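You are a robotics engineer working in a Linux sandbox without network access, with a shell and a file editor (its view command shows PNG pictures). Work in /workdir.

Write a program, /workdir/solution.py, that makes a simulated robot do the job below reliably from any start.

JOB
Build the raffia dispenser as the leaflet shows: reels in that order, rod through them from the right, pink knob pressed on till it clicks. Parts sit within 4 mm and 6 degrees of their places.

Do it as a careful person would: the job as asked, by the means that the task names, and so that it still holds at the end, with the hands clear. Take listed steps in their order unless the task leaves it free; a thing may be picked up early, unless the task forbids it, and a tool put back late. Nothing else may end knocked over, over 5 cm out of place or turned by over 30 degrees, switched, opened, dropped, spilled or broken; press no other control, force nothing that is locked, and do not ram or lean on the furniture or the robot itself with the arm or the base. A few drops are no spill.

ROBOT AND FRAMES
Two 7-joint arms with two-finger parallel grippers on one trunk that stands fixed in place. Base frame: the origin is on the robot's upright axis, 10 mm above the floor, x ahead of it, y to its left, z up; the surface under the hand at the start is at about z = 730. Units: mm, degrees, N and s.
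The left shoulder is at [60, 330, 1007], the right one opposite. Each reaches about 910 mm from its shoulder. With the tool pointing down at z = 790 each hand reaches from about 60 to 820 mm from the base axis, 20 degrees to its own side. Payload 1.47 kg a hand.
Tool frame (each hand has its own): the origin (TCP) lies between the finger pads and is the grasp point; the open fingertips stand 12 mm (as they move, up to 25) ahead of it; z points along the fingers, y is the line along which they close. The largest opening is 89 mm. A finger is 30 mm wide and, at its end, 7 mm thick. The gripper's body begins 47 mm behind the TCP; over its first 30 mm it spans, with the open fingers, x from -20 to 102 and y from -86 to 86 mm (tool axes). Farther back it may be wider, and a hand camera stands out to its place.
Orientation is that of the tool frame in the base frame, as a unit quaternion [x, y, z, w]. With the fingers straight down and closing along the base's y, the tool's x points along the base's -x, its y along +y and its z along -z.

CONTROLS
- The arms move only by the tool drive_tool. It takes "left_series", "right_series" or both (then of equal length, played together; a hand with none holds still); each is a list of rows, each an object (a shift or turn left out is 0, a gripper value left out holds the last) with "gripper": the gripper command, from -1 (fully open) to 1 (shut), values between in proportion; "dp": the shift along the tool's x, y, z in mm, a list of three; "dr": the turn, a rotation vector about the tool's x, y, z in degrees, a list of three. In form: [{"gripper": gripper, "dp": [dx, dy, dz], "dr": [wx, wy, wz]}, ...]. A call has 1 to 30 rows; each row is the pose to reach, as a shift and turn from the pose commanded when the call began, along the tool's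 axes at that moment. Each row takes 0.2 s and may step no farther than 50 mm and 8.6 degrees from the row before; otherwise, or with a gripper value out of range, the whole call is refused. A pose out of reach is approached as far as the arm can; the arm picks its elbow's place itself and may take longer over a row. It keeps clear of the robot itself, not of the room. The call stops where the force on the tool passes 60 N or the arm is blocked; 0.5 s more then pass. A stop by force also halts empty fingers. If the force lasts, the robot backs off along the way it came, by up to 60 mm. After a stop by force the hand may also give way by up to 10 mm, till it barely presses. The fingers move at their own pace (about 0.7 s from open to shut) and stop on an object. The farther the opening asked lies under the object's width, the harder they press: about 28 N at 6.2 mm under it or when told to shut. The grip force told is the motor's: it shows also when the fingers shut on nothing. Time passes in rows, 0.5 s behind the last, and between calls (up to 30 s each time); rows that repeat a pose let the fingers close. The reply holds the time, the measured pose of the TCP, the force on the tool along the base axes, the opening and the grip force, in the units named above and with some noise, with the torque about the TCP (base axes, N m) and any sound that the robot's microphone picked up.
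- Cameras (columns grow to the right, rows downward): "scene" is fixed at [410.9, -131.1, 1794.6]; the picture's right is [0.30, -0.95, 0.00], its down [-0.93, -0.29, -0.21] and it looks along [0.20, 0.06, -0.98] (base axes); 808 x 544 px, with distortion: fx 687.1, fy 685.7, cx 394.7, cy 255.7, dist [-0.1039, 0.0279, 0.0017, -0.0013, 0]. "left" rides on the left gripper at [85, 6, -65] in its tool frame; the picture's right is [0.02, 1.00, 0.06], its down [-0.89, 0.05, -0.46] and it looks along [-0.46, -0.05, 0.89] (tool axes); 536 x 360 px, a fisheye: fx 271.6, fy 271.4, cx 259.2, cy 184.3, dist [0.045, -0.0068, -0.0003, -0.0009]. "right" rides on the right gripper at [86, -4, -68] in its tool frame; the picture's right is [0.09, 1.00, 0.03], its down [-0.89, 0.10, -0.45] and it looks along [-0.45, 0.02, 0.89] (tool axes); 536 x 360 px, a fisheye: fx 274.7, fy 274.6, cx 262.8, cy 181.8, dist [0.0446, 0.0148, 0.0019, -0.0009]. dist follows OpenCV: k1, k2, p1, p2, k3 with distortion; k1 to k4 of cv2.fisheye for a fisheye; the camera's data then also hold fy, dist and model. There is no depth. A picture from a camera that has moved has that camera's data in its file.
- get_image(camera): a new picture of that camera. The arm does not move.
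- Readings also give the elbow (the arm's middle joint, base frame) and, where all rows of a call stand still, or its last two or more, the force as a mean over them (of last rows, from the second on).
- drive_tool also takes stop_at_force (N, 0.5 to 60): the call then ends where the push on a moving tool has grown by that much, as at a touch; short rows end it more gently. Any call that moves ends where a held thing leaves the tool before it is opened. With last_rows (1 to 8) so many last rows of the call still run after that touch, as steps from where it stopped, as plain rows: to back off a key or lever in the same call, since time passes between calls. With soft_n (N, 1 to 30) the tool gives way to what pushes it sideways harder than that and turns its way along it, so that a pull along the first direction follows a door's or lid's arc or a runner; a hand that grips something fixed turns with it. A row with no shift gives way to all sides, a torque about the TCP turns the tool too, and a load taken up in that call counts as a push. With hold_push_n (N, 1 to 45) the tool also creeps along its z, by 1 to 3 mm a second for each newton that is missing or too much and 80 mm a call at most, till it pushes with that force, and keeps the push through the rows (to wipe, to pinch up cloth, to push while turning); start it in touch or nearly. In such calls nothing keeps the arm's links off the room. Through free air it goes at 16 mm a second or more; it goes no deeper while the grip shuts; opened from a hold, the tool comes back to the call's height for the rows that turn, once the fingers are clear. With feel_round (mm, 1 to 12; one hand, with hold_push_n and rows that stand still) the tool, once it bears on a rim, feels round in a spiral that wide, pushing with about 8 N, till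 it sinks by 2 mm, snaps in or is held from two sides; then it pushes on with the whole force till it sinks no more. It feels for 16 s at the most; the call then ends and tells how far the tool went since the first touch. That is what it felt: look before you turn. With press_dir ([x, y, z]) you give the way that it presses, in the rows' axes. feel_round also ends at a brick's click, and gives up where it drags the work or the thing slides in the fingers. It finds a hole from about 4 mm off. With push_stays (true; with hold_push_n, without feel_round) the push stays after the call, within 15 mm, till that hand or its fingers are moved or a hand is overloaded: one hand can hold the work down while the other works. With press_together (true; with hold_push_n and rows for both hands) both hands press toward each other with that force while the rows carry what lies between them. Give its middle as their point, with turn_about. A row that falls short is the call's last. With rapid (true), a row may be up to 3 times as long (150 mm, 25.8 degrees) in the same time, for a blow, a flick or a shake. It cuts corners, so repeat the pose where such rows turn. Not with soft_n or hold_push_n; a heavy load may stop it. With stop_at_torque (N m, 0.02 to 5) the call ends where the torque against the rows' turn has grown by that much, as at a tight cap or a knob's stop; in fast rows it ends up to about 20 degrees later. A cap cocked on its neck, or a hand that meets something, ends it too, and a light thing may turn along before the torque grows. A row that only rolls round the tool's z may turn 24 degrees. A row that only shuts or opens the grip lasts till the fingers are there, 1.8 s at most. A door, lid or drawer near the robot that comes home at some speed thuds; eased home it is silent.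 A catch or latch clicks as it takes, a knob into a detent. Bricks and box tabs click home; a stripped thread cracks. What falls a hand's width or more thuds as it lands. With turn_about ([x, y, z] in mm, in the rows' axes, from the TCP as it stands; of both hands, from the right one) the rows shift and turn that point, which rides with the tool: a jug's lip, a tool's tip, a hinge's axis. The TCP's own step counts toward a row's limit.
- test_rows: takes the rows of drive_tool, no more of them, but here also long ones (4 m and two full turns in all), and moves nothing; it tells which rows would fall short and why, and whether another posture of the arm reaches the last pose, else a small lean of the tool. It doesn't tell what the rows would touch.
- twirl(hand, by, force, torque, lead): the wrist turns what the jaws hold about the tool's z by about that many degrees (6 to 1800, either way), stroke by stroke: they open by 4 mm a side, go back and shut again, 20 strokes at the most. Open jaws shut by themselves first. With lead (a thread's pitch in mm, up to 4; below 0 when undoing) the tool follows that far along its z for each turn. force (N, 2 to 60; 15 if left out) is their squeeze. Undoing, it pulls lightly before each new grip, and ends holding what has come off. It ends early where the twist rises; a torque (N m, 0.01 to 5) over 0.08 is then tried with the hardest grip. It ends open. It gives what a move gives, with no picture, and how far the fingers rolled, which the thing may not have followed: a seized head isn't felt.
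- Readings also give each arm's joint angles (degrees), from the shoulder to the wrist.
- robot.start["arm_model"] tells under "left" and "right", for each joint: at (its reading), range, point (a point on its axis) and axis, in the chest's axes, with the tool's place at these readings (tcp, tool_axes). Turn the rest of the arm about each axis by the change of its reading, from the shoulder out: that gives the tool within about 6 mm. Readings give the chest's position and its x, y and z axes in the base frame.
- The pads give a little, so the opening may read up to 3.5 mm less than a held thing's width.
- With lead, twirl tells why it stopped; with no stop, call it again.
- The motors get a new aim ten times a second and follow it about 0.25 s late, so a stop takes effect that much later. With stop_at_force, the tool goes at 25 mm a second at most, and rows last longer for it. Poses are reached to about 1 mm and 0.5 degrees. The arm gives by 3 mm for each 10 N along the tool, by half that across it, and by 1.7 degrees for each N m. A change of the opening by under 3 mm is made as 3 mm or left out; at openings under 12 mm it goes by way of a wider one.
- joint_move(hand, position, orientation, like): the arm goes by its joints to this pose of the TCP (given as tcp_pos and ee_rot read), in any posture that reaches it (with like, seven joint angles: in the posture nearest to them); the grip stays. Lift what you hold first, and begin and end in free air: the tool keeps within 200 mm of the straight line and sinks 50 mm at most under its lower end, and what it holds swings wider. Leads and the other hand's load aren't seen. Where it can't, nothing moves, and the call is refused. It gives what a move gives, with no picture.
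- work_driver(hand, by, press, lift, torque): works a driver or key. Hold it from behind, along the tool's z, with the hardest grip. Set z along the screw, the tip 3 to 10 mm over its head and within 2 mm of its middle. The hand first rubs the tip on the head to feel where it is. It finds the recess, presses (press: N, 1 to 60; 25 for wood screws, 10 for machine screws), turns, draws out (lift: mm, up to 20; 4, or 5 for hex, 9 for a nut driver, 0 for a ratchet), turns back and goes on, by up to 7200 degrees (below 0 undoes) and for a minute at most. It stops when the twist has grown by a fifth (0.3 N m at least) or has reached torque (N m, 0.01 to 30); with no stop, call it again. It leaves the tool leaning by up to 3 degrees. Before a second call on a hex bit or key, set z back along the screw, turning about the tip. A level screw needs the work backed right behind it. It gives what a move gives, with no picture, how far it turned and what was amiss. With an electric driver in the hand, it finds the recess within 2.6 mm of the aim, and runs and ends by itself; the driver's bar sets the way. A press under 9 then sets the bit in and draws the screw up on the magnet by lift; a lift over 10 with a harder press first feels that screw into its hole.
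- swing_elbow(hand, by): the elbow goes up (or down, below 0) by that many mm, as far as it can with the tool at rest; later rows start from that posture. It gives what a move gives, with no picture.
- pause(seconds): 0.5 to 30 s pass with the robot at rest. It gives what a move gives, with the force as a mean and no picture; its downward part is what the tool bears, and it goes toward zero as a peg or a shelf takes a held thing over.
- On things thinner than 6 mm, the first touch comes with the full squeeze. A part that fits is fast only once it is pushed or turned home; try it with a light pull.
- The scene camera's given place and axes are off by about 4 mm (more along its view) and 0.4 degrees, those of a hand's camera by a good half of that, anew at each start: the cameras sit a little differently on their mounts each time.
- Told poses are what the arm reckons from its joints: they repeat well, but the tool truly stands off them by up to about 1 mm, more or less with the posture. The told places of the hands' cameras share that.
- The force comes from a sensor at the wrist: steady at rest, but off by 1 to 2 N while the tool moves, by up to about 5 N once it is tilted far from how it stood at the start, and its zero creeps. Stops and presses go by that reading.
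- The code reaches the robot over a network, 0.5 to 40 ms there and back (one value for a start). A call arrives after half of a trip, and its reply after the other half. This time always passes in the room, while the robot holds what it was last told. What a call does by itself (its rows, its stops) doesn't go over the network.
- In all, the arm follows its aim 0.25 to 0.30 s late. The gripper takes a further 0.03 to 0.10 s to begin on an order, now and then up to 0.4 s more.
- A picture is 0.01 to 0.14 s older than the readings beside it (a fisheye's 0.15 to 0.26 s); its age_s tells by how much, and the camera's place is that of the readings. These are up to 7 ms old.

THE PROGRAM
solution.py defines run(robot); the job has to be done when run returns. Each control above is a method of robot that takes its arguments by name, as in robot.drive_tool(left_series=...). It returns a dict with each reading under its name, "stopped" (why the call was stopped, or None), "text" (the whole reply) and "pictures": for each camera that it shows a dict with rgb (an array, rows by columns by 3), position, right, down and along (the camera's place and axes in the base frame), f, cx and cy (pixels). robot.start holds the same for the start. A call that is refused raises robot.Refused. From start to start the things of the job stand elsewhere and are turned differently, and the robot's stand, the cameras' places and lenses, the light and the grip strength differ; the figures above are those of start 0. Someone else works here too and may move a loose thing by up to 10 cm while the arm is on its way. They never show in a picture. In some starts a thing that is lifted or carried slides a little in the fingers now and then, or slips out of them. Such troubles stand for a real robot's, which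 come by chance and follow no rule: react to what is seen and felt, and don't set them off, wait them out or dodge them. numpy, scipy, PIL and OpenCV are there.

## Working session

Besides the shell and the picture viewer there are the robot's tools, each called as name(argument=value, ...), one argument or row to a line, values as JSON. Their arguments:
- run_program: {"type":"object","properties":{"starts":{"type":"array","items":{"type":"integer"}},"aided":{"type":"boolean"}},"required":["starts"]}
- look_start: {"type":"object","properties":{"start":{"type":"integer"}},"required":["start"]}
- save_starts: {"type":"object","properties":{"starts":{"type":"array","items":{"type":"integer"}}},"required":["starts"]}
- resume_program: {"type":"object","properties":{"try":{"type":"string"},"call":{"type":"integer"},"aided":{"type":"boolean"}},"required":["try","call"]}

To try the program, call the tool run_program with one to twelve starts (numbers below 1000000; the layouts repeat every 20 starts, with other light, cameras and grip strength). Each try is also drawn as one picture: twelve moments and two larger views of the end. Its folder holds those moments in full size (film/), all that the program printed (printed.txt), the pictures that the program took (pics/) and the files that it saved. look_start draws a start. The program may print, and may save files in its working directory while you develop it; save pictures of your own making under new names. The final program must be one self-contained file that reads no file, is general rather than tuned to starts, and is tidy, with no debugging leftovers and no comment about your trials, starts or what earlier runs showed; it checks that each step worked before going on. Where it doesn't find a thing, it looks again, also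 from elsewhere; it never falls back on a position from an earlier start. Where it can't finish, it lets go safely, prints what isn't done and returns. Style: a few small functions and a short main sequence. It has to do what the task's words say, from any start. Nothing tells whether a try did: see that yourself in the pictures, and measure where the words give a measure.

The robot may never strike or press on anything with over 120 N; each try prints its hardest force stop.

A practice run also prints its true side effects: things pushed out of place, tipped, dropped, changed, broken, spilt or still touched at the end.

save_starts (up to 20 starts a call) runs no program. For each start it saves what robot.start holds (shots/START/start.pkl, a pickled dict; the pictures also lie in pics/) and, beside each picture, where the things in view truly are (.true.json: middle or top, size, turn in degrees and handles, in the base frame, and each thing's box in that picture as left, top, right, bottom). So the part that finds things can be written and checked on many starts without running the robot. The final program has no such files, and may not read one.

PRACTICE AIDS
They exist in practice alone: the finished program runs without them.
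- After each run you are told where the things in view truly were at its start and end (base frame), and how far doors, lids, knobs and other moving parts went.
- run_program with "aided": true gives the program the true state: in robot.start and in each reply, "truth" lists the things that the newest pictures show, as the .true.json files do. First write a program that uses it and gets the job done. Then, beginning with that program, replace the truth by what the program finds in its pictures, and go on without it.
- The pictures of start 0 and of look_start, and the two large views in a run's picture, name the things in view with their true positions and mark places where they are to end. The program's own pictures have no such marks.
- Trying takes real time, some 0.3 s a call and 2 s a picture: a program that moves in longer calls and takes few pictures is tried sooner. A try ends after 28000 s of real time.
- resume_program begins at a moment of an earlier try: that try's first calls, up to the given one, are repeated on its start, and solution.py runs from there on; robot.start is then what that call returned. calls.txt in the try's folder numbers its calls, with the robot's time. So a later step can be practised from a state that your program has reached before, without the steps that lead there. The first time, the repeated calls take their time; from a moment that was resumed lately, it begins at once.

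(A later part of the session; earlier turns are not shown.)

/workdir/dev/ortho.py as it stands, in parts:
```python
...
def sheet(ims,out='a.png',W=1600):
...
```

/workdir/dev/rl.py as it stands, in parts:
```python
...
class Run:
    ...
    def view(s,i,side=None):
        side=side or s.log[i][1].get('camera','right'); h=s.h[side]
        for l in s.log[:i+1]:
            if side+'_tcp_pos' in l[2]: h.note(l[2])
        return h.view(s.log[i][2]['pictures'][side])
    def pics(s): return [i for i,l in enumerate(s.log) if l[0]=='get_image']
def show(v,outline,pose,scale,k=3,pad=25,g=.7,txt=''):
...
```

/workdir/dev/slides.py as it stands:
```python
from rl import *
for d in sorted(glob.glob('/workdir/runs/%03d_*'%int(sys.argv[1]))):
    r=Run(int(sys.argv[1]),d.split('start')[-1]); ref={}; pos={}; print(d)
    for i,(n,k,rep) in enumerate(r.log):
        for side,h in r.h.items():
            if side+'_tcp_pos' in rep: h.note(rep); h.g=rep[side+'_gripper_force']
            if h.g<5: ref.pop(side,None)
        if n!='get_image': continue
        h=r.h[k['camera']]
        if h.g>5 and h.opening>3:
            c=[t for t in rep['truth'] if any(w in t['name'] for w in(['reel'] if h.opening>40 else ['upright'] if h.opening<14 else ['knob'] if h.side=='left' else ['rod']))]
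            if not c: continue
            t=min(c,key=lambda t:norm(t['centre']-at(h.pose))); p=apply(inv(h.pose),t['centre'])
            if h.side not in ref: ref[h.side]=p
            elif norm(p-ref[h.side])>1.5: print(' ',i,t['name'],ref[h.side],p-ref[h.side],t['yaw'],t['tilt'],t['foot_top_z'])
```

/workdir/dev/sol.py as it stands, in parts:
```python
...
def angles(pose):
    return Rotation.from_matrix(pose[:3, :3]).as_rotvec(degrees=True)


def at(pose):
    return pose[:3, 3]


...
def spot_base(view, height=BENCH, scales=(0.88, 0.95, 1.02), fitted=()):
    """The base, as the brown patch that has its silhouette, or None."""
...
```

run_program(
  starts=[25,26,27,28,29,33,35,36,37,38,39,22],
  aided=true,
)

```text
start 25: the program ran to its end; ended at 380 s after 285 calls; force stops 0; side effects: none; picture: runs/012_start25/film.png
truly, at the start (base frame, mm): dispenser upright middle [646.0, 21.0, 790.0], turned -176.0 degrees; dispenser upright middle [641.0, 94.0, 790.0], turned -176.0 degrees; red raffia reel middle [476.0, 59.0, 778.0], turned -165.0 degrees; yellow raffia reel middle [484.0, -59.0, 778.0], turned -166.0 degrees; green raffia reel middle [468.0, 176.0, 778.0], turned -165.0 degrees; blue raffia reel middle [480.0, 0.0, 778.0], turned -166.0 degrees; purple raffia reel middle [472.0, 117.0, 778.0], turned -165.0 degrees; dispenser rod middle [509.0, -444.0, 768.0], turned -80.0 degrees; end knob middle [487.0, -116.0, 764.0], turned -86.0 degrees; raffia dispenser project board middle [575.0, -181.0, 753.0], turned -86.0 degrees; dispenser base middle [614.0, -178.0, 767.0], turned -86.0 degrees; yellow t-shirt middle [680.0, 384.0, 775.0], its own corners (two of the hem, then the upper outer ends) [[622.0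, 355.0, 741.0], [669.0, 405.0, 741.0], [786.0, 380.0, 741.0], [706.0, 346.0, 741.0]], the middle of its top edge [697.0, 363.0, 817.0], 17% lying open
truly, at the end (base frame, mm): dispenser upright middle [610.0, -93.0, 790.0], turned -177.0 degrees; dispenser upright middle [620.0, -262.0, 790.0], turned -177.0 degrees; red raffia reel middle [611.0, -117.0, 794.0], turned -175.0 degrees; yellow raffia reel middle [613.0, -147.0, 794.0], turned -175.0 degrees; green raffia reel middle [615.0, -177.0, 794.0], turned -174.0 degrees; blue raffia reel middle [617.0, -207.0, 794.0], turned -170.0 degrees; purple raffia reel middle [618.0, -238.0, 794.0], turned -13.0 degrees; dispenser rod middle [616.0, -182.0, 794.0], turned 3.0 degrees; end knob middle [610.0, -75.0, 794.0], turned 3.0 degrees; dispenser base middle [615.0, -178.0, 767.0], turned -87.0 degrees; raffia dispenser project board middle [575.0, -181.0, 753.0], turned -86.0 degrees; raffia dispenser leaflet middle [901.0, -98.0, 873.0], turned -73.0 degrees; yellow t-shirt middle [680.0, 384.0, 775.0], its own corners (two of the hem, then the upper outer ends) [[622.0, 355.0, 741.0], [669.0, 405.0, 741.0], [786.0, 380.0, 741.0], [706.0, 346.0, 741.0]], the middle of its top edge [697.0, 363.0, 817.0], 17% lying open

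start 26: the program ran to its end; ended at 379 s after 283 calls; force stops 0; side effects: none; picture: runs/012_start26/film.png
truly, at the start (base frame, mm): dispenser upright middle [661.0, 14.0, 785.0], turned 179.0 degrees; dispenser upright middle [662.0, 87.0, 785.0], turned 179.0 degrees; red raffia reel middle [497.0, 65.0, 774.0], turned -160.0 degrees; yellow raffia reel middle [495.0, -52.0, 774.0], turned -164.0 degrees; green raffia reel middle [498.0, 181.0, 774.0], turned -154.0 degrees; blue raffia reel middle [496.0, 6.0, 774.0], turned -162.0 degrees; purple raffia reel middle [497.0, 123.0, 774.0], turned -157.0 degrees; dispenser rod middle [490.0, -434.0, 764.0], turned -84.0 degrees; end knob middle [494.0, -101.0, 760.0], turned -178.0 degrees; raffia dispenser project board middle [576.0, -179.0, 749.0], turned -91.0 degrees; dispenser base middle [615.0, -180.0, 763.0], turned -91.0 degrees; yellow t-shirt middle [724.0, 375.0, 771.0], its own corners (two of the hem, then the upper outer ends) [[664.0, 351.0, 738.0], [715.0, 398.0, 738.0], [830.0, 363.0, 738.0], [748.0, 335.0, 737.0]], the middle of its top edge [740.0, 353.0, 813.0], 17% lying open
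truly, at the end (base frame, mm): dispenser upright middle [617.0, -96.0, 785.0], turned 179.0 degrees; dispenser upright middle [615.0, -263.0, 785.0], turned 179.0 degrees; red raffia reel middle [616.0, -120.0, 790.0], turned -1.0 degrees; yellow raffia reel middle [616.0, -150.0, 790.0], turned -1.0 degrees; green raffia reel middle [615.0, -179.0, 790.0], turned -1.0 degrees; blue raffia reel middle [615.0, -209.0, 790.0], turned -1.0 degrees; purple raffia reel middle [615.0, -238.0, 790.0], turned -1.0 degrees; dispenser rod middle [616.0, -184.0, 790.0], turned 0.0 degrees; end knob middle [616.0, -78.0, 790.0], turned 0.0 degrees; dispenser base middle [615.0, -179.0, 763.0], turned -91.0 degrees; raffia dispenser project board middle [576.0, -179.0, 749.0], turned -91.0 degrees; raffia dispenser leaflet middle [845.0, -142.0, 869.0], turned -90.0 degrees; yellow t-shirt middle [724.0, 375.0, 771.0], its own corners (two of the hem, then the upper outer ends) [[664.0, 351.0, 738.0], [715.0, 398.0, 738.0], [830.0, 363.0, 738.0], [748.0, 335.0, 737.0]], the middle of its top edge [740.0, 353.0, 813.0], 17% lying open

start 27: the program ran to its end; ended at 19 s after 13 calls; force stops 0; side effects: none; picture: runs/012_start27/film.png
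truly, at the start (base frame, mm): dispenser upright middle [566.0, -27.0, 783.0], turned -180.0 degrees; dispenser upright middle [565.0, 45.0, 783.0], turned -180.0 degrees; red raffia reel middle [401.0, 20.0, 772.0], turned -35.0 degrees; yellow raffia reel middle [401.0, -96.0, 772.0], turned -36.0 degrees; green raffia reel middle [400.0, 136.0, 772.0], turned -33.0 degrees; blue raffia reel middle [401.0, -38.0, 772.0], turned -35.0 degrees; purple raffia reel middle [401.0, 78.0, 772.0], turned -34.0 degrees; dispenser rod middle [403.0, -476.0, 763.0], turned -45.0 degrees; end knob middle [402.0, -152.0, 758.0], turned -81.0 degrees; dispenser base middle [523.0, -221.0, 761.0], turned -90.0 degrees; raffia dispenser project board middle [484.0, -221.0, 747.0], turned -90.0 degrees; yellow t-shirt middle [623.0, 336.0, 770.0], its own corners (two of the hem, then the upper outer ends) [[563.0, 311.0, 736.0], [613.0, 358.0, 736.0], [729.0, 325.0, 736.0], [648.0, 296.0, 736.0]], the middle of its top edge [639.0, 314.0, 811.0], 17% lying open
truly, at the end (base frame, mm): dispenser upright middle [566.0, -27.0, 783.0], turned -180.0 degrees; dispenser upright middle [565.0, 45.0, 783.0], turned -180.0 degrees; red raffia reel middle [401.0, 20.0, 772.0], turned -35.0 degrees; yellow raffia reel middle [401.0, -96.0, 772.0], turned -36.0 degrees; green raffia reel middle [400.0, 136.0, 772.0], turned -33.0 degrees; blue raffia reel middle [401.0, -38.0, 772.0], turned -35.0 degrees; purple raffia reel middle [401.0, 78.0, 772.0], turned -34.0 degrees; dispenser rod middle [403.0, -476.0, 763.0], turned -45.0 degrees; end knob middle [402.0, -152.0, 758.0], turned -81.0 degrees; dispenser base middle [523.0, -221.0, 761.0], turned -90.0 degrees; raffia dispenser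 project board middle [484.0, -221.0, 747.0], turned -90.0 degrees; raffia dispenser leaflet middle [805.0, -221.0, 867.0], turned -90.0 degrees; yellow t-shirt middle [623.0, 336.0, 770.0], its own corners (two of the hem, then the upper outer ends) [[563.0, 311.0, 736.0], [613.0, 358.0, 736.0], [729.0, 325.0, 736.0], [648.0, 296.0, 736.0]], the middle of its top edge [639.0, 314.0, 811.0], 17% lying open
FAIL the views of the base do not agree

start 28: the program ran to its end; ended at 369 s after 276 calls; force stops 0; side effects: none; picture: runs/012_start28/film.png
truly, at the start (base frame, mm): dispenser upright middle [565.0, 1.0, 790.0], turned 179.0 degrees; dispenser upright middle [566.0, 70.0, 790.0], turned 179.0 degrees; red raffia reel middle [407.0, 49.0, 779.0], turned -2.0 degrees; yellow raffia reel middle [406.0, -62.0, 779.0], turned -3.0 degrees; green raffia reel middle [409.0, 161.0, 779.0], turned -2.0 degrees; blue raffia reel middle [407.0, -6.0, 779.0], turned -2.0 degrees; purple raffia reel middle [408.0, 114.0, 779.0], turned -9.0 degrees; dispenser rod middle [400.0, -428.0, 770.0], turned -32.0 degrees; end knob middle [405.0, -116.0, 765.0], turned -94.0 degrees; dispenser base middle [520.0, -185.0, 768.0], turned -91.0 degrees; raffia dispenser project board middle [483.0, -184.0, 755.0], turned -91.0 degrees; yellow t-shirt middle [632.0, 370.0, 778.0], its own corners (two of the hem, then the upper outer ends) [[572.0, 346.0, 744.0], [623.0, 392.0, 744.0], [738.0, 357.0, 744.0], [656.0, 330.0, 744.0]], the middle of its top edge [648.0, 348.0, 819.0], 17% lying open; raffia dispenser leaflet middle [804.0, -130.0, 875.0], turned -84.0 degrees
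truly, at the end (base frame, mm): dispenser upright middle [521.0, -266.0, 790.0], turned 179.0 degrees; dispenser upright middle [524.0, -106.0, 790.0], turned 179.0 degrees; red raffia reel middle [523.0, -129.0, 794.0], turned 179.0 degrees; yellow raffia reel middle [523.0, -157.0, 794.0], turned -1.0 degrees; green raffia reel middle [522.0, -187.0, 794.0], turned 179.0 degrees; blue raffia reel middle [522.0, -215.0, 794.0], turned 179.0 degrees; purple raffia reel middle [521.0, -244.0, 794.0], turned -1.0 degrees; dispenser rod middle [523.0, -190.0, 794.0], turned -1.0 degrees; end knob middle [524.0, -88.0, 794.0], turned 179.0 degrees; dispenser base middle [522.0, -186.0, 768.0], turned -91.0 degrees; raffia dispenser project board middle [484.0, -184.0, 755.0], turned -91.0 degrees; raffia dispenser leaflet middle [804.0, -130.0, 875.0], turned -84.0 degrees; yellow t-shirt middle [632.0, 370.0, 778.0], its own corners (two of the hem, then the upper outer ends) [[572.0, 346.0, 744.0], [623.0, 392.0, 744.0], [738.0, 357.0, 744.0], [656.0, 330.0, 744.0]], the middle of its top edge [648.0, 348.0, 819.0], 17% lying open

start 29: the program ran to its end; ended at 382 s after 284 calls; force stops 0; side effects: none; picture: runs/012_start29/film.png
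truly, at the start (base frame, mm): dispenser upright middle [641.0, 18.0, 783.0], turned -176.0 degrees; dispenser upright middle [636.0, 92.0, 783.0], turned -176.0 degrees; red raffia reel middle [470.0, 55.0, 772.0], turned -172.0 degrees; yellow raffia reel middle [478.0, -63.0, 772.0], turned 111.0 degrees; green raffia reel middle [461.0, 174.0, 772.0], turned -174.0 degrees; blue raffia reel middle [474.0, -4.0, 772.0], turned -169.0 degrees; purple raffia reel middle [465.0, 114.0, 772.0], turned -173.0 degrees; dispenser rod middle [505.0, -451.0, 762.0], turned -30.0 degrees; end knob middle [482.0, -120.0, 757.0], turned -86.0 degrees; raffia dispenser project board middle [571.0, -186.0, 746.0], turned -86.0 degrees; dispenser base middle [610.0, -183.0, 760.0], turned -86.0 degrees; yellow t-shirt middle [673.0, 379.0, 768.0], its own corners (two of the hem, then the upper outer ends) [[615.0, 350.0, 734.0], [662.0, 401.0, 734.0], [779.0, 376.0, 734.0], [700.0, 342.0, 734.0]], the middle of its top edge [690.0, 358.0, 810.0], 17% lying open
truly, at the end (base frame, mm): dispenser upright middle [606.0, -96.0, 783.0], turned -176.0 degrees; dispenser upright middle [617.0, -266.0, 783.0], turned -176.0 degrees; red raffia reel middle [607.0, -121.0, 787.0], turned -166.0 degrees; yellow raffia reel middle [609.0, -150.0, 787.0], turned -166.0 degrees; green raffia reel middle [611.0, -181.0, 787.0], turned -165.0 degrees; blue raffia reel middle [613.0, -212.0, 788.0], turned 4.0 degrees; purple raffia reel middle [615.0, -241.0, 788.0], turned 4.0 degrees; dispenser rod middle [611.0, -185.0, 787.0], turned -176.0 degrees; end knob middle [604.0, -77.0, 787.0], turned -177.0 degrees; dispenser base middle [611.0, -181.0, 760.0], turned -86.0 degrees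; raffia dispenser project board middle [571.0, -185.0, 746.0], turned -86.0 degrees; raffia dispenser leaflet middle [887.0, -113.0, 866.0], turned -97.0 degrees; yellow t-shirt middle [673.0, 379.0, 768.0], its own corners (two of the hem, then the upper outer ends) [[615.0, 350.0, 734.0], [662.0, 401.0, 734.0], [779.0, 376.0, 734.0], [700.0, 342.0, 734.0]], the middle of its top edge [690.0, 358.0, 810.0], 17% lying open

start 33: the program ran to its end; ended at 348 s after 250 calls; force stops 0; side effects: none; picture: runs/012_start33/film.png
truly, at the start (base frame, mm): dispenser upright middle [575.0, 10.0, 782.0], turned 178.0 degrees; dispenser upright middle [578.0, 84.0, 782.0], turned 178.0 degrees; red raffia reel middle [408.0, 66.0, 771.0], turned -171.0 degrees; yellow raffia reel middle [403.0, -53.0, 771.0], turned -173.0 degrees; green raffia reel middle [413.0, 186.0, 771.0], turned -167.0 degrees; blue raffia reel middle [405.0, 6.0, 771.0], turned 88.0 degrees; purple raffia reel middle [410.0, 126.0, 771.0], turned -169.0 degrees; dispenser rod middle [387.0, -444.0, 761.0], turned -51.0 degrees; end knob middle [401.0, -111.0, 756.0], turned -90.0 degrees; dispenser base middle [522.0, -188.0, 759.0], turned -92.0 degrees; raffia dispenser project board middle [482.0, -186.0, 745.0], turned -92.0 degrees; yellow t-shirt middle [646.0, 364.0, 767.0], its own corners (two of the hem, then the upper outer ends) [[585.0, 342.0, 733.0], [637.0, 387.0, 733.0], [751.0, 349.0, 733.0], [669.0, 324.0, 733.0]], the middle of its top edge [661.0, 342.0, 809.0], 17% lying open; raffia dispenser leaflet middle [814.0, -225.0, 865.0], turned -94.0 degrees
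truly, at the end (base frame, mm): dispenser upright middle [527.0, -101.0, 782.0], turned 178.0 degrees; dispenser upright middle [520.0, -272.0, 782.0], turned 178.0 degrees; red raffia reel middle [526.0, -126.0, 787.0], turned 169.0 degrees; yellow raffia reel middle [525.0, -156.0, 787.0], turned 178.0 degrees; green raffia reel middle [523.0, -186.0, 787.0], turned 178.0 degrees; blue raffia reel middle [522.0, -217.0, 787.0], turned -3.0 degrees; purple raffia reel middle [521.0, -246.0, 787.0], turned -2.0 degrees; dispenser rod middle [523.0, -191.0, 787.0], turned -2.0 degrees; end knob middle [527.0, -82.0, 787.0], turned -2.0 degrees; dispenser base middle [523.0, -186.0, 759.0], turned -92.0 degrees; raffia dispenser project board middle [483.0, -186.0, 745.0], turned -92.0 degrees; raffia dispenser leaflet middle [814.0, -225.0, 865.0], turned -94.0 degrees; yellow t-shirt middle [646.0, 364.0, 767.0], its own corners (two of the hem, then the upper outer ends) [[585.0, 342.0, 733.0], [637.0, 387.0, 733.0], [751.0, 349.0, 733.0], [669.0, 324.0, 733.0]], the middle of its top edge [661.0, 342.0, 809.0], 17% lying open

start 35: the program ran to its end; ended at 375 s after 276 calls; force stops 0; side effects: none; picture: runs/012_start35/film.png
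truly, at the start (base frame, mm): dispenser upright middle [517.0, -119.0, 781.0], turned 174.0 degrees; dispenser upright middle [523.0, -50.0, 781.0], turned 174.0 degrees; red raffia reel middle [364.0, -57.0, 771.0], turned -109.0 degrees; yellow raffia reel middle [353.0, -169.0, 771.0], turned 180.0 degrees; green raffia reel middle [374.0, 54.0, 771.0], turned -99.0 degrees; blue raffia reel middle [358.0, -113.0, 771.0], turned 179.0 degrees; purple raffia reel middle [369.0, -2.0, 771.0], turned 178.0 degrees; dispenser rod middle [318.0, -532.0, 761.0], turned -16.0 degrees; end knob middle [348.0, -222.0, 757.0], turned -94.0 degrees; dispenser base middle [457.0, -300.0, 760.0], turned -96.0 degrees; raffia dispenser project board middle [420.0, -297.0, 747.0], turned -96.0 degrees; yellow t-shirt middle [614.0, 244.0, 769.0], its own corners (two of the hem, then the upper outer ends) [[552.0, 225.0, 736.0], [607.0, 267.0, 736.0], [718.0, 222.0, 736.0], [635.0, 202.0, 735.0]], the middle of its top edge [628.0, 220.0, 811.0], 17% lying open; raffia dispenser leaflet middle [734.0, -382.0, 867.0], turned -91.0 degrees
truly, at the end (base frame, mm): dispenser upright middle [450.0, -379.0, 781.0], turned 175.0 degrees; dispenser upright middle [465.0, -220.0, 781.0], turned 174.0 degrees; red raffia reel middle [463.0, -243.0, 786.0], turned 139.0 degrees; yellow raffia reel middle [460.0, -271.0, 786.0], turned 139.0 degrees; green raffia reel middle [458.0, -299.0, 786.0], turned 138.0 degrees; blue raffia reel middle [455.0, -328.0, 786.0], turned 138.0 degrees; purple raffia reel middle [452.0, -356.0, 786.0], turned 137.0 degrees; dispenser rod middle [457.0, -303.0, 785.0], turned 174.0 degrees; end knob middle [468.0, -202.0, 785.0], turned -5.0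 degrees; dispenser base middle [458.0, -299.0, 760.0], turned -95.0 degrees; raffia dispenser project board middle [420.0, -296.0, 747.0], turned -96.0 degrees; raffia dispenser leaflet middle [734.0, -382.0, 867.0], turned -91.0 degrees; yellow t-shirt middle [614.0, 244.0, 769.0], its own corners (two of the hem, then the upper outer ends) [[552.0, 225.0, 736.0], [607.0, 267.0, 736.0], [718.0, 222.0, 736.0], [635.0, 202.0, 735.0]], the middle of its top edge [628.0, 220.0, 811.0], 17% lying open

start 36: the program ran to its end; ended at 372 s after 278 calls; force stops 0; side effects: none; picture: runs/012_start36/film.png
truly, at the start (base frame, mm): dispenser upright middle [509.0, -38.0, 780.0], turned -175.0 degrees; dispenser upright middle [503.0, 37.0, 780.0], turned -175.0 degrees; red raffia reel middle [336.0, -2.0, 769.0], turned -172.0 degrees; yellow raffia reel middle [346.0, -122.0, 769.0], turned -173.0 degrees; green raffia reel middle [326.0, 117.0, 769.0], turned -170.0 degrees; blue raffia reel middle [341.0, -62.0, 769.0], turned -94.0 degrees; purple raffia reel middle [331.0, 57.0, 769.0], turned -172.0 degrees; dispenser rod middle [379.0, -512.0, 759.0], turned -54.0 degrees; end knob middle [351.0, -179.0, 754.0], turned -84.0 degrees; dispenser base middle [481.0, -240.0, 758.0], turned -85.0 degrees; raffia dispenser project board middle [441.0, -244.0, 743.0], turned -85.0 degrees; yellow t-shirt middle [535.0, 323.0, 765.0], its own corners (two of the hem, then the upper outer ends) [[477.0, 293.0, 731.0], [524.0, 344.0, 731.0], [641.0, 321.0, 731.0], [562.0, 285.0, 731.0]], the middle of its top edge [552.0, 302.0, 807.0], 17% lying open; raffia dispenser leaflet middle [756.0, -206.0, 863.0], turned -84.0 degrees
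truly, at the end (base frame, mm): dispenser upright middle [475.0, -153.0, 780.0], turned -175.0 degrees; dispenser upright middle [489.0, -324.0, 780.0], turned -175.0 degrees; red raffia reel middle [477.0, -178.0, 785.0], turned -166.0 degrees; yellow raffia reel middle [479.0, -209.0, 785.0], turned -167.0 degrees; green raffia reel middle [482.0, -240.0, 785.0], turned -167.0 degrees; blue raffia reel middle [484.0, -269.0, 785.0], turned -167.0 degrees; purple raffia reel middle [487.0, -299.0, 785.0], turned 5.0 degrees; dispenser rod middle [483.0, -243.0, 785.0], turned 5.0 degrees; end knob middle [474.0, -135.0, 785.0], turned 6.0 degrees; dispenser base middle [482.0, -239.0, 758.0], turned -85.0 degrees; raffia dispenser project board middle [441.0, -244.0, 743.0], turned -85.0 degrees; raffia dispenser leaflet middle [756.0, -206.0, 863.0], turned -84.0 degrees; yellow t-shirt middle [535.0, 323.0, 765.0], its own corners (two of the hem, then the upper outer ends) [[477.0, 293.0, 731.0], [524.0, 344.0, 731.0], [641.0, 321.0, 731.0], [562.0, 285.0, 731.0]], the middle of its top edge [552.0, 302.0, 807.0], 17% lying open

start 37: the program ran to its end; ended at 350 s after 254 calls; force stops 0; side effects: none; picture: runs/012_start37/film.png
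truly, at the start (base frame, mm): dispenser upright middle [689.0, 13.0, 788.0], turned 173.0 degrees; dispenser upright middle [698.0, 86.0, 788.0], turned 173.0 degrees; red raffia reel middle [528.0, 82.0, 777.0], turned -178.0 degrees; yellow raffia reel middle [514.0, -36.0, 777.0], turned -178.0 degrees; green raffia reel middle [543.0, 200.0, 777.0], turned -178.0 degrees; blue raffia reel middle [521.0, 23.0, 777.0], turned -178.0 degrees; purple raffia reel middle [536.0, 141.0, 777.0], turned -178.0 degrees; dispenser rod middle [468.0, -421.0, 767.0], turned -90.0 degrees; end knob middle [508.0, -92.0, 762.0], turned -97.0 degrees; raffia dispenser project board middle [582.0, -173.0, 751.0], turned -97.0 degrees; dispenser base middle [621.0, -178.0, 765.0], turned -97.0 degrees
truly, at the end (base frame, mm): dispenser upright middle [612.0, -261.0, 788.0], turned 173.0 degrees; dispenser upright middle [633.0, -93.0, 788.0], turned 173.0 degrees; red raffia reel middle [630.0, -118.0, 792.0], turned 173.0 degrees; yellow raffia reel middle [626.0, -147.0, 792.0], turned -7.0 degrees; green raffia reel middle [623.0, -177.0, 792.0], turned -7.0 degrees; blue raffia reel middle [619.0, -208.0, 793.0], turned -5.0 degrees; purple raffia reel middle [615.0, -237.0, 793.0], turned -7.0 degrees; dispenser rod middle [622.0, -181.0, 792.0], turned -7.0 degrees; end knob middle [635.0, -75.0, 792.0], turned -7.0 degrees; dispenser base middle [623.0, -177.0, 765.0], turned -97.0 degrees; raffia dispenser project board middle [582.0, -173.0, 751.0], turned -97.0 degrees; raffia dispenser leaflet middle [837.0, -291.0, 871.0], turned -97.0 degrees; yellow t-shirt middle [789.0, 363.0, 773.0], its own corners (two of the hem, then the upper outer ends) [[726.0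, 345.0, 740.0], [782.0, 386.0, 739.0], [893.0, 339.0, 740.0], [808.0, 321.0, 739.0]], the middle of its top edge [802.0, 339.0, 815.0], 17% lying open

start 38: the program ran to its end; ended at 376 s after 276 calls; force stops 0; side effects: none; picture: runs/012_start38/film.png
truly, at the start (base frame, mm): dispenser upright middle [522.0, -11.0, 799.0], turned -177.0 degrees; dispenser upright middle [518.0, 63.0, 799.0], turned -177.0 degrees; red raffia reel middle [352.0, 33.0, 788.0], turned 3.0 degrees; yellow raffia reel middle [359.0, -89.0, 788.0], turned 1.0 degrees; green raffia reel middle [346.0, 147.0, 788.0], turned 1.0 degrees; blue raffia reel middle [355.0, -30.0, 788.0], turned 2.0 degrees; purple raffia reel middle [349.0, 88.0, 788.0], turned 1.0 degrees; dispenser rod middle [380.0, -475.0, 778.0], turned -27.0 degrees; end knob middle [362.0, -146.0, 773.0], turned -82.0 degrees; dispenser base middle [489.0, -210.0, 777.0], turned -87.0 degrees; raffia dispenser project board middle [449.0, -212.0, 762.0], turned -87.0 degrees; raffia dispenser leaflet middle [758.0, -105.0, 882.0], turned -98.0 degrees; yellow t-shirt middle [560.0, 351.0, 785.0], its own corners (two of the hem, then the upper outer ends) [[501.0, 323.0, 751.0], [549.0, 373.0, 751.0], [666.0, 346.0, 751.0], [586.0, 313.0, 751.0]], the middle of its top edge [576.0, 330.0, 826.0], 17% lying open
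truly, at the end (base frame, mm): dispenser upright middle [495.0, -294.0, 799.0], turned -177.0 degrees; dispenser upright middle [485.0, -124.0, 799.0], turned -177.0 degrees; red raffia reel middle [486.0, -149.0, 804.0], turned 3.0 degrees; yellow raffia reel middle [488.0, -179.0, 804.0], turned 3.0 degrees; green raffia reel middle [489.0, -209.0, 804.0], turned -177.0 degrees; blue raffia reel middle [491.0, -239.0, 804.0], turned -170.0 degrees; purple raffia reel middle [493.0, -269.0, 804.0], turned -170.0 degrees; dispenser rod middle [490.0, -213.0, 804.0], turned 3.0 degrees; end knob middle [483.0, -106.0, 804.0], turned 4.0 degrees; dispenser base middle [489.0, -209.0, 777.0], turned -87.0 degrees; raffia dispenser project board middle [449.0, -212.0, 762.0], turned -87.0 degrees; raffia dispenser leaflet middle [758.0, -105.0, 882.0], turned -98.0 degrees; yellow t-shirt middle [560.0, 351.0, 785.0], its own corners (two of the hem, then the upper outer ends) [[501.0, 323.0, 751.0], [549.0, 373.0, 751.0], [666.0, 346.0, 751.0], [586.0, 313.0, 751.0]], the middle of its top edge [576.0, 330.0, 826.0], 17% lying open

start 39: the program ran to its end; ended at 104 s after 84 calls; force stops 0; side effects: none; picture: runs/012_start39/film.png
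truly, at the start (base frame, mm): dispenser upright middle [667.0, 25.0, 799.0], turned -178.0 degrees; dispenser upright middle [665.0, 98.0, 799.0], turned -178.0 degrees; red raffia reel middle [500.0, 69.0, 788.0], turned -123.0 degrees; yellow raffia reel middle [503.0, -48.0, 788.0], turned -124.0 degrees; green raffia reel middle [497.0, 186.0, 788.0], turned -122.0 degrees; blue raffia reel middle [501.0, 11.0, 788.0], turned -123.0 degrees; purple raffia reel middle [498.0, 127.0, 788.0], turned -122.0 degrees; dispenser rod middle [514.0, -431.0, 778.0], turned -84.0 degrees; end knob middle [505.0, -104.0, 773.0], turned -88.0 degrees; raffia dispenser project board middle [589.0, -172.0, 762.0], turned -88.0 degrees; dispenser base middle [628.0, -171.0, 777.0], turned -88.0 degrees
truly, at the end (base frame, mm): dispenser upright middle [668.0, -10.0, 773.0], turned -179.0 degrees; dispenser upright middle [632.0, -255.0, 799.0], turned -179.0 degrees; red raffia reel middle [500.0, 69.0, 788.0], turned -98.0 degrees; yellow raffia reel middle [503.0, -48.0, 788.0], turned -99.0 degrees; green raffia reel middle [497.0, 186.0, 788.0], turned -98.0 degrees; blue raffia reel middle [501.0, 11.0, 788.0], turned -98.0 degrees; purple raffia reel middle [498.0, 127.0, 788.0], turned -98.0 degrees; dispenser rod middle [514.0, -431.0, 778.0], turned -83.0 degrees; end knob middle [505.0, -104.0, 773.0], turned -86.0 degrees; dispenser base middle [629.0, -171.0, 777.0], turned -88.0 degrees; raffia dispenser project board middle [589.0, -172.0, 762.0], turned -88.0 degrees; raffia dispenser leaflet middle [899.0, -242.0, 882.0], turned -91.0 degrees
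FAIL the wood upright is nowhere to be seen
RETRY upright the part slipped out of the fingers
 RETRY upright the wood upright is nowhere to be seen
 RETRY upright the wood upright is nowhere to be seen
 RETRY upright the wood upright is nowhere to be seen

start 22: the program ran to its end; ended at 414 s after 303 calls; force stops 0; side effects: none; picture: runs/012_start22/film.png
truly, at the start (base frame, mm): dispenser upright middle [526.0, 21.0, 787.0], turned -173.0 degrees; dispenser upright middle [518.0, 93.0, 787.0], turned -173.0 degrees; red raffia reel middle [357.0, 50.0, 776.0], turned -54.0 degrees; yellow raffia reel middle [371.0, -65.0, 776.0], turned -55.0 degrees; green raffia reel middle [344.0, 165.0, 776.0], turned -53.0 degrees; blue raffia reel middle [364.0, -8.0, 776.0], turned -55.0 degrees; purple raffia reel middle [351.0, 108.0, 776.0], turned -54.0 degrees; dispenser rod middle [414.0, -442.0, 766.0], turned -38.0 degrees; end knob middle [377.0, -121.0, 761.0], turned -85.0 degrees; yellow t-shirt middle [543.0, 388.0, 773.0], its own corners (two of the hem, then the upper outer ends) [[486.0, 357.0, 739.0], [531.0, 410.0, 739.0], [650.0, 390.0, 739.0], [572.0, 352.0, 739.0]], the middle of its top edge [561.0, 369.0, 815.0], 17% lying open; dispenser base middle [505.0, -176.0, 765.0], turned -83.0 degrees; raffia dispenser project board middle [467.0, -180.0, 751.0], turned -83.0 degrees
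truly, at the end (base frame, mm): dispenser upright middle [496.0, -92.0, 787.0], turned -173.0 degrees; dispenser upright middle [515.0, -257.0, 787.0], turned -173.0 degrees; red raffia reel middle [499.0, -117.0, 791.0], turned 152.0 degrees; yellow raffia reel middle [502.0, -145.0, 791.0], turned 152.0 degrees; green raffia reel middle [506.0, -174.0, 791.0], turned 152.0 degrees; blue raffia reel middle [509.0, -205.0, 792.0], turned -173.0 degrees; purple raffia reel middle [513.0, -233.0, 791.0], turned -175.0 degrees; dispenser rod middle [506.0, -179.0, 791.0], turned 7.0 degrees; end knob middle [467.0, 37.0, 757.0], turned 90.0 degrees; raffia dispenser project board middle [467.0, -180.0, 751.0], turned -83.0 degrees; dispenser base middle [506.0, -175.0, 765.0], turned -83.0 degrees; yellow t-shirt middle [543.0, 388.0, 773.0], its own corners (two of the hem, then the upper outer ends) [[486.0, 357.0, 739.0], [531.0, 410.0, 739.0], [650.0, 390.0, 739.0], [572.0, 352.0, 739.0]], the middle of its top edge [561.0, 369.0, 815.0], 17% lying open; raffia dispenser leaflet middle [749.0, -176.0, 871.0], turned -80.0 degrees
FAIL the pink knob is nowhere to be seen
RETRY reel the part slipped out of the fingers
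 RETRY knob the part slipped out of the fingers
 RETRY knob the pink knob is nowhere to be seen
 RETRY knob the pink knob is nowhere to be seen
 RETRY knob the pink knob is nowhere to be seen
```

```bash
cd /workdir/runs; for s in 39 22; do echo == $s; grep -B5 -A1 "left the tool" 012_start$s/out.txt | sed 's/ j\[[^]]*\]//g' | cut -c1-230; done; cat 012_start27/out.txt | cut -c1-170; cd ../dev; python slides.py 12 | grep -v "^fingers" | cut -c1-110
```

```text
== 39
  #49 drive t64.4 r [665.4,24.6,834.1] F[-0.1,-0.2,0.2] o34.5 g0.0 
  #50 drive t65.6 r [665.4,24.6,834.0] F[0.1,-0.1,0.2] o9.5 g28.1 
  #52 pic right
gripped upright [0.34 0.26 0.32] [-0.21  0.07 -0.07] 0.77
  #53 drive t68.3 r [666.0,25.5,851.8] F[0.0,0.1,-0.1] o9.5 g28.0 
  #54 drive t69.8 r [665.3,24.9,921.3] F[0.0,0.0,0.2] o0.0 g20.5 stopped in row 4 (right hand): the held thing left the tool; the commanded pose is now the measured one
RETRY upright the part slipped out of the fingers
== 22
  #146 drive t190.5 r [364.6,-8.0,786.1] F[0.2,0.1,-0.3] o52.0 g28.0 
  #148 pic right
gripped reel [ 0.2  -0.36  0.46] [ 0.91 -0.   -0.02] 0.68
  #149 drive t193.4 r [365.0,-8.0,804.3] F[0.1,0.1,-0.6] o52.0 g28.3 
  #150 drive t194.8 r [365.2,-9.1,879.9] F[0.1,-0.2,-0.6] o52.0 g27.9 
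  #151 drive t196.3 r [433.3,-103.3,880.2] F[0.4,0.4,-0.5] o0.0 g16.5 stopped in row 5 (right hand): the held thing left the tool; the commanded pose is now the measured one
RETRY reel the part slipped out of the fingers
--
  #237 drive t321.1 l [377.6,-128.7,781.7] F[1.4,0.5,1.1] o21.2 g27.6 
  #239 pic left
gripped knob [-0.18  0.36 -1.52] [-0.04 -0.   -0.01] 0.78
  #240 drive t324.0 l [377.4,-128.9,799.0] F[0.2,0.4,-0.1] o21.2 g24.5 
  #241 drive t325.2 l [377.2,-129.1,886.8] F[0.0,0.3,-0.3] o21.2 g27.8 
  #242 drive t328.4 l [430.7,-67.4,890.5] F[0.0,0.3,-0.1] o0.0 g22.7 heard: thud | stopped in row 12 (left hand): the held thing left the tool; the commanded pose is now the measured one
RETRY knob the part slipped out of the fingers
fingers 1.0
fingers 0.94
calibrated True True
  #1 joint t2.0 l [319.8,379.5,1059.5] F[0.1,0.4,-0.1] o88.8 g0.1 j[33,-51,-28,136,-21,91,-135] 
  #2 joint t6.2 r [520.0,-220.9,992.3] F[0.0,0.3,-0.3] o88.8 g0.0 j[-82,39,111,125,-49,65,-131] 
  #4 pic right
  #5 drive t9.2 r [530.5,-220.9,871.4] F[0.3,-0.2,-0.1] o88.8 g0.0 j[-59,42,82,119,-47,64,-134] 
  #7 pic right
  #8 drive t14.0 r [562.1,-300.6,830.0] F[0.0,0.1,-0.1] o88.8 g0.1 j[-61,46,74,116,-52,61,-142] 
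  #10 pic right
  #11 drive t17.2 r [560.9,-135.7,829.8] F[-0.2,0.3,0.2] o88.8 g0.0 j[-36,48,70,108,-52,64,-126] 
  #13 pic right
site [ 531.78 -216.04  739.18] [0.   0.   0.33] 1.0345063785843245 0.5661881977671451
/workdir/runs/012_start22
/workdir/runs/012_start25
/workdir/runs/012_start26
/workdir/runs/012_start27
/workdir/runs/012_start28
/workdir/runs/012_start29
/workdir/runs/012_start33
/workdir/runs/012_start35
/workdir/runs/012_start36
/workdir/runs/012_start37
/workdir/runs/012_start38
  231 end knob [-8.35  0.82 19.7 ] [-0.59 -1.53  0.11] 5.0 90 [853.0, 877.0]
/workdir/runs/012_start39
```

```bash
cd /workdir/dev; cat > t3.py <<'E'
from rl import *
ims=[]
r=Run(12,27); v=[r.view(i) for i in r.pics()[:4]]; fits=[spot_base(w) for w in v[:2]]
for w,f in zip(v,fits): ims.append(show(w,partial(base_outline,()),f.pose,f.scale,k=2,txt=str(round(f.support,2)))); print(at(f.pose),angles(f.pose),f.scale)
ims+=[w.rgb.astype(np.uint8) for w in v[2:]]
sheet(ims,W=1400)
E
python t3.py
```

```text
fingers 0.94
fingers 1.0
[ 521.14 -220.22  762.  ] [0.  0.  0.1] 0.9535277249532118
[ 522.51 -216.47  762.  ] [0.   0.   0.06] 0.9116055699477256
```

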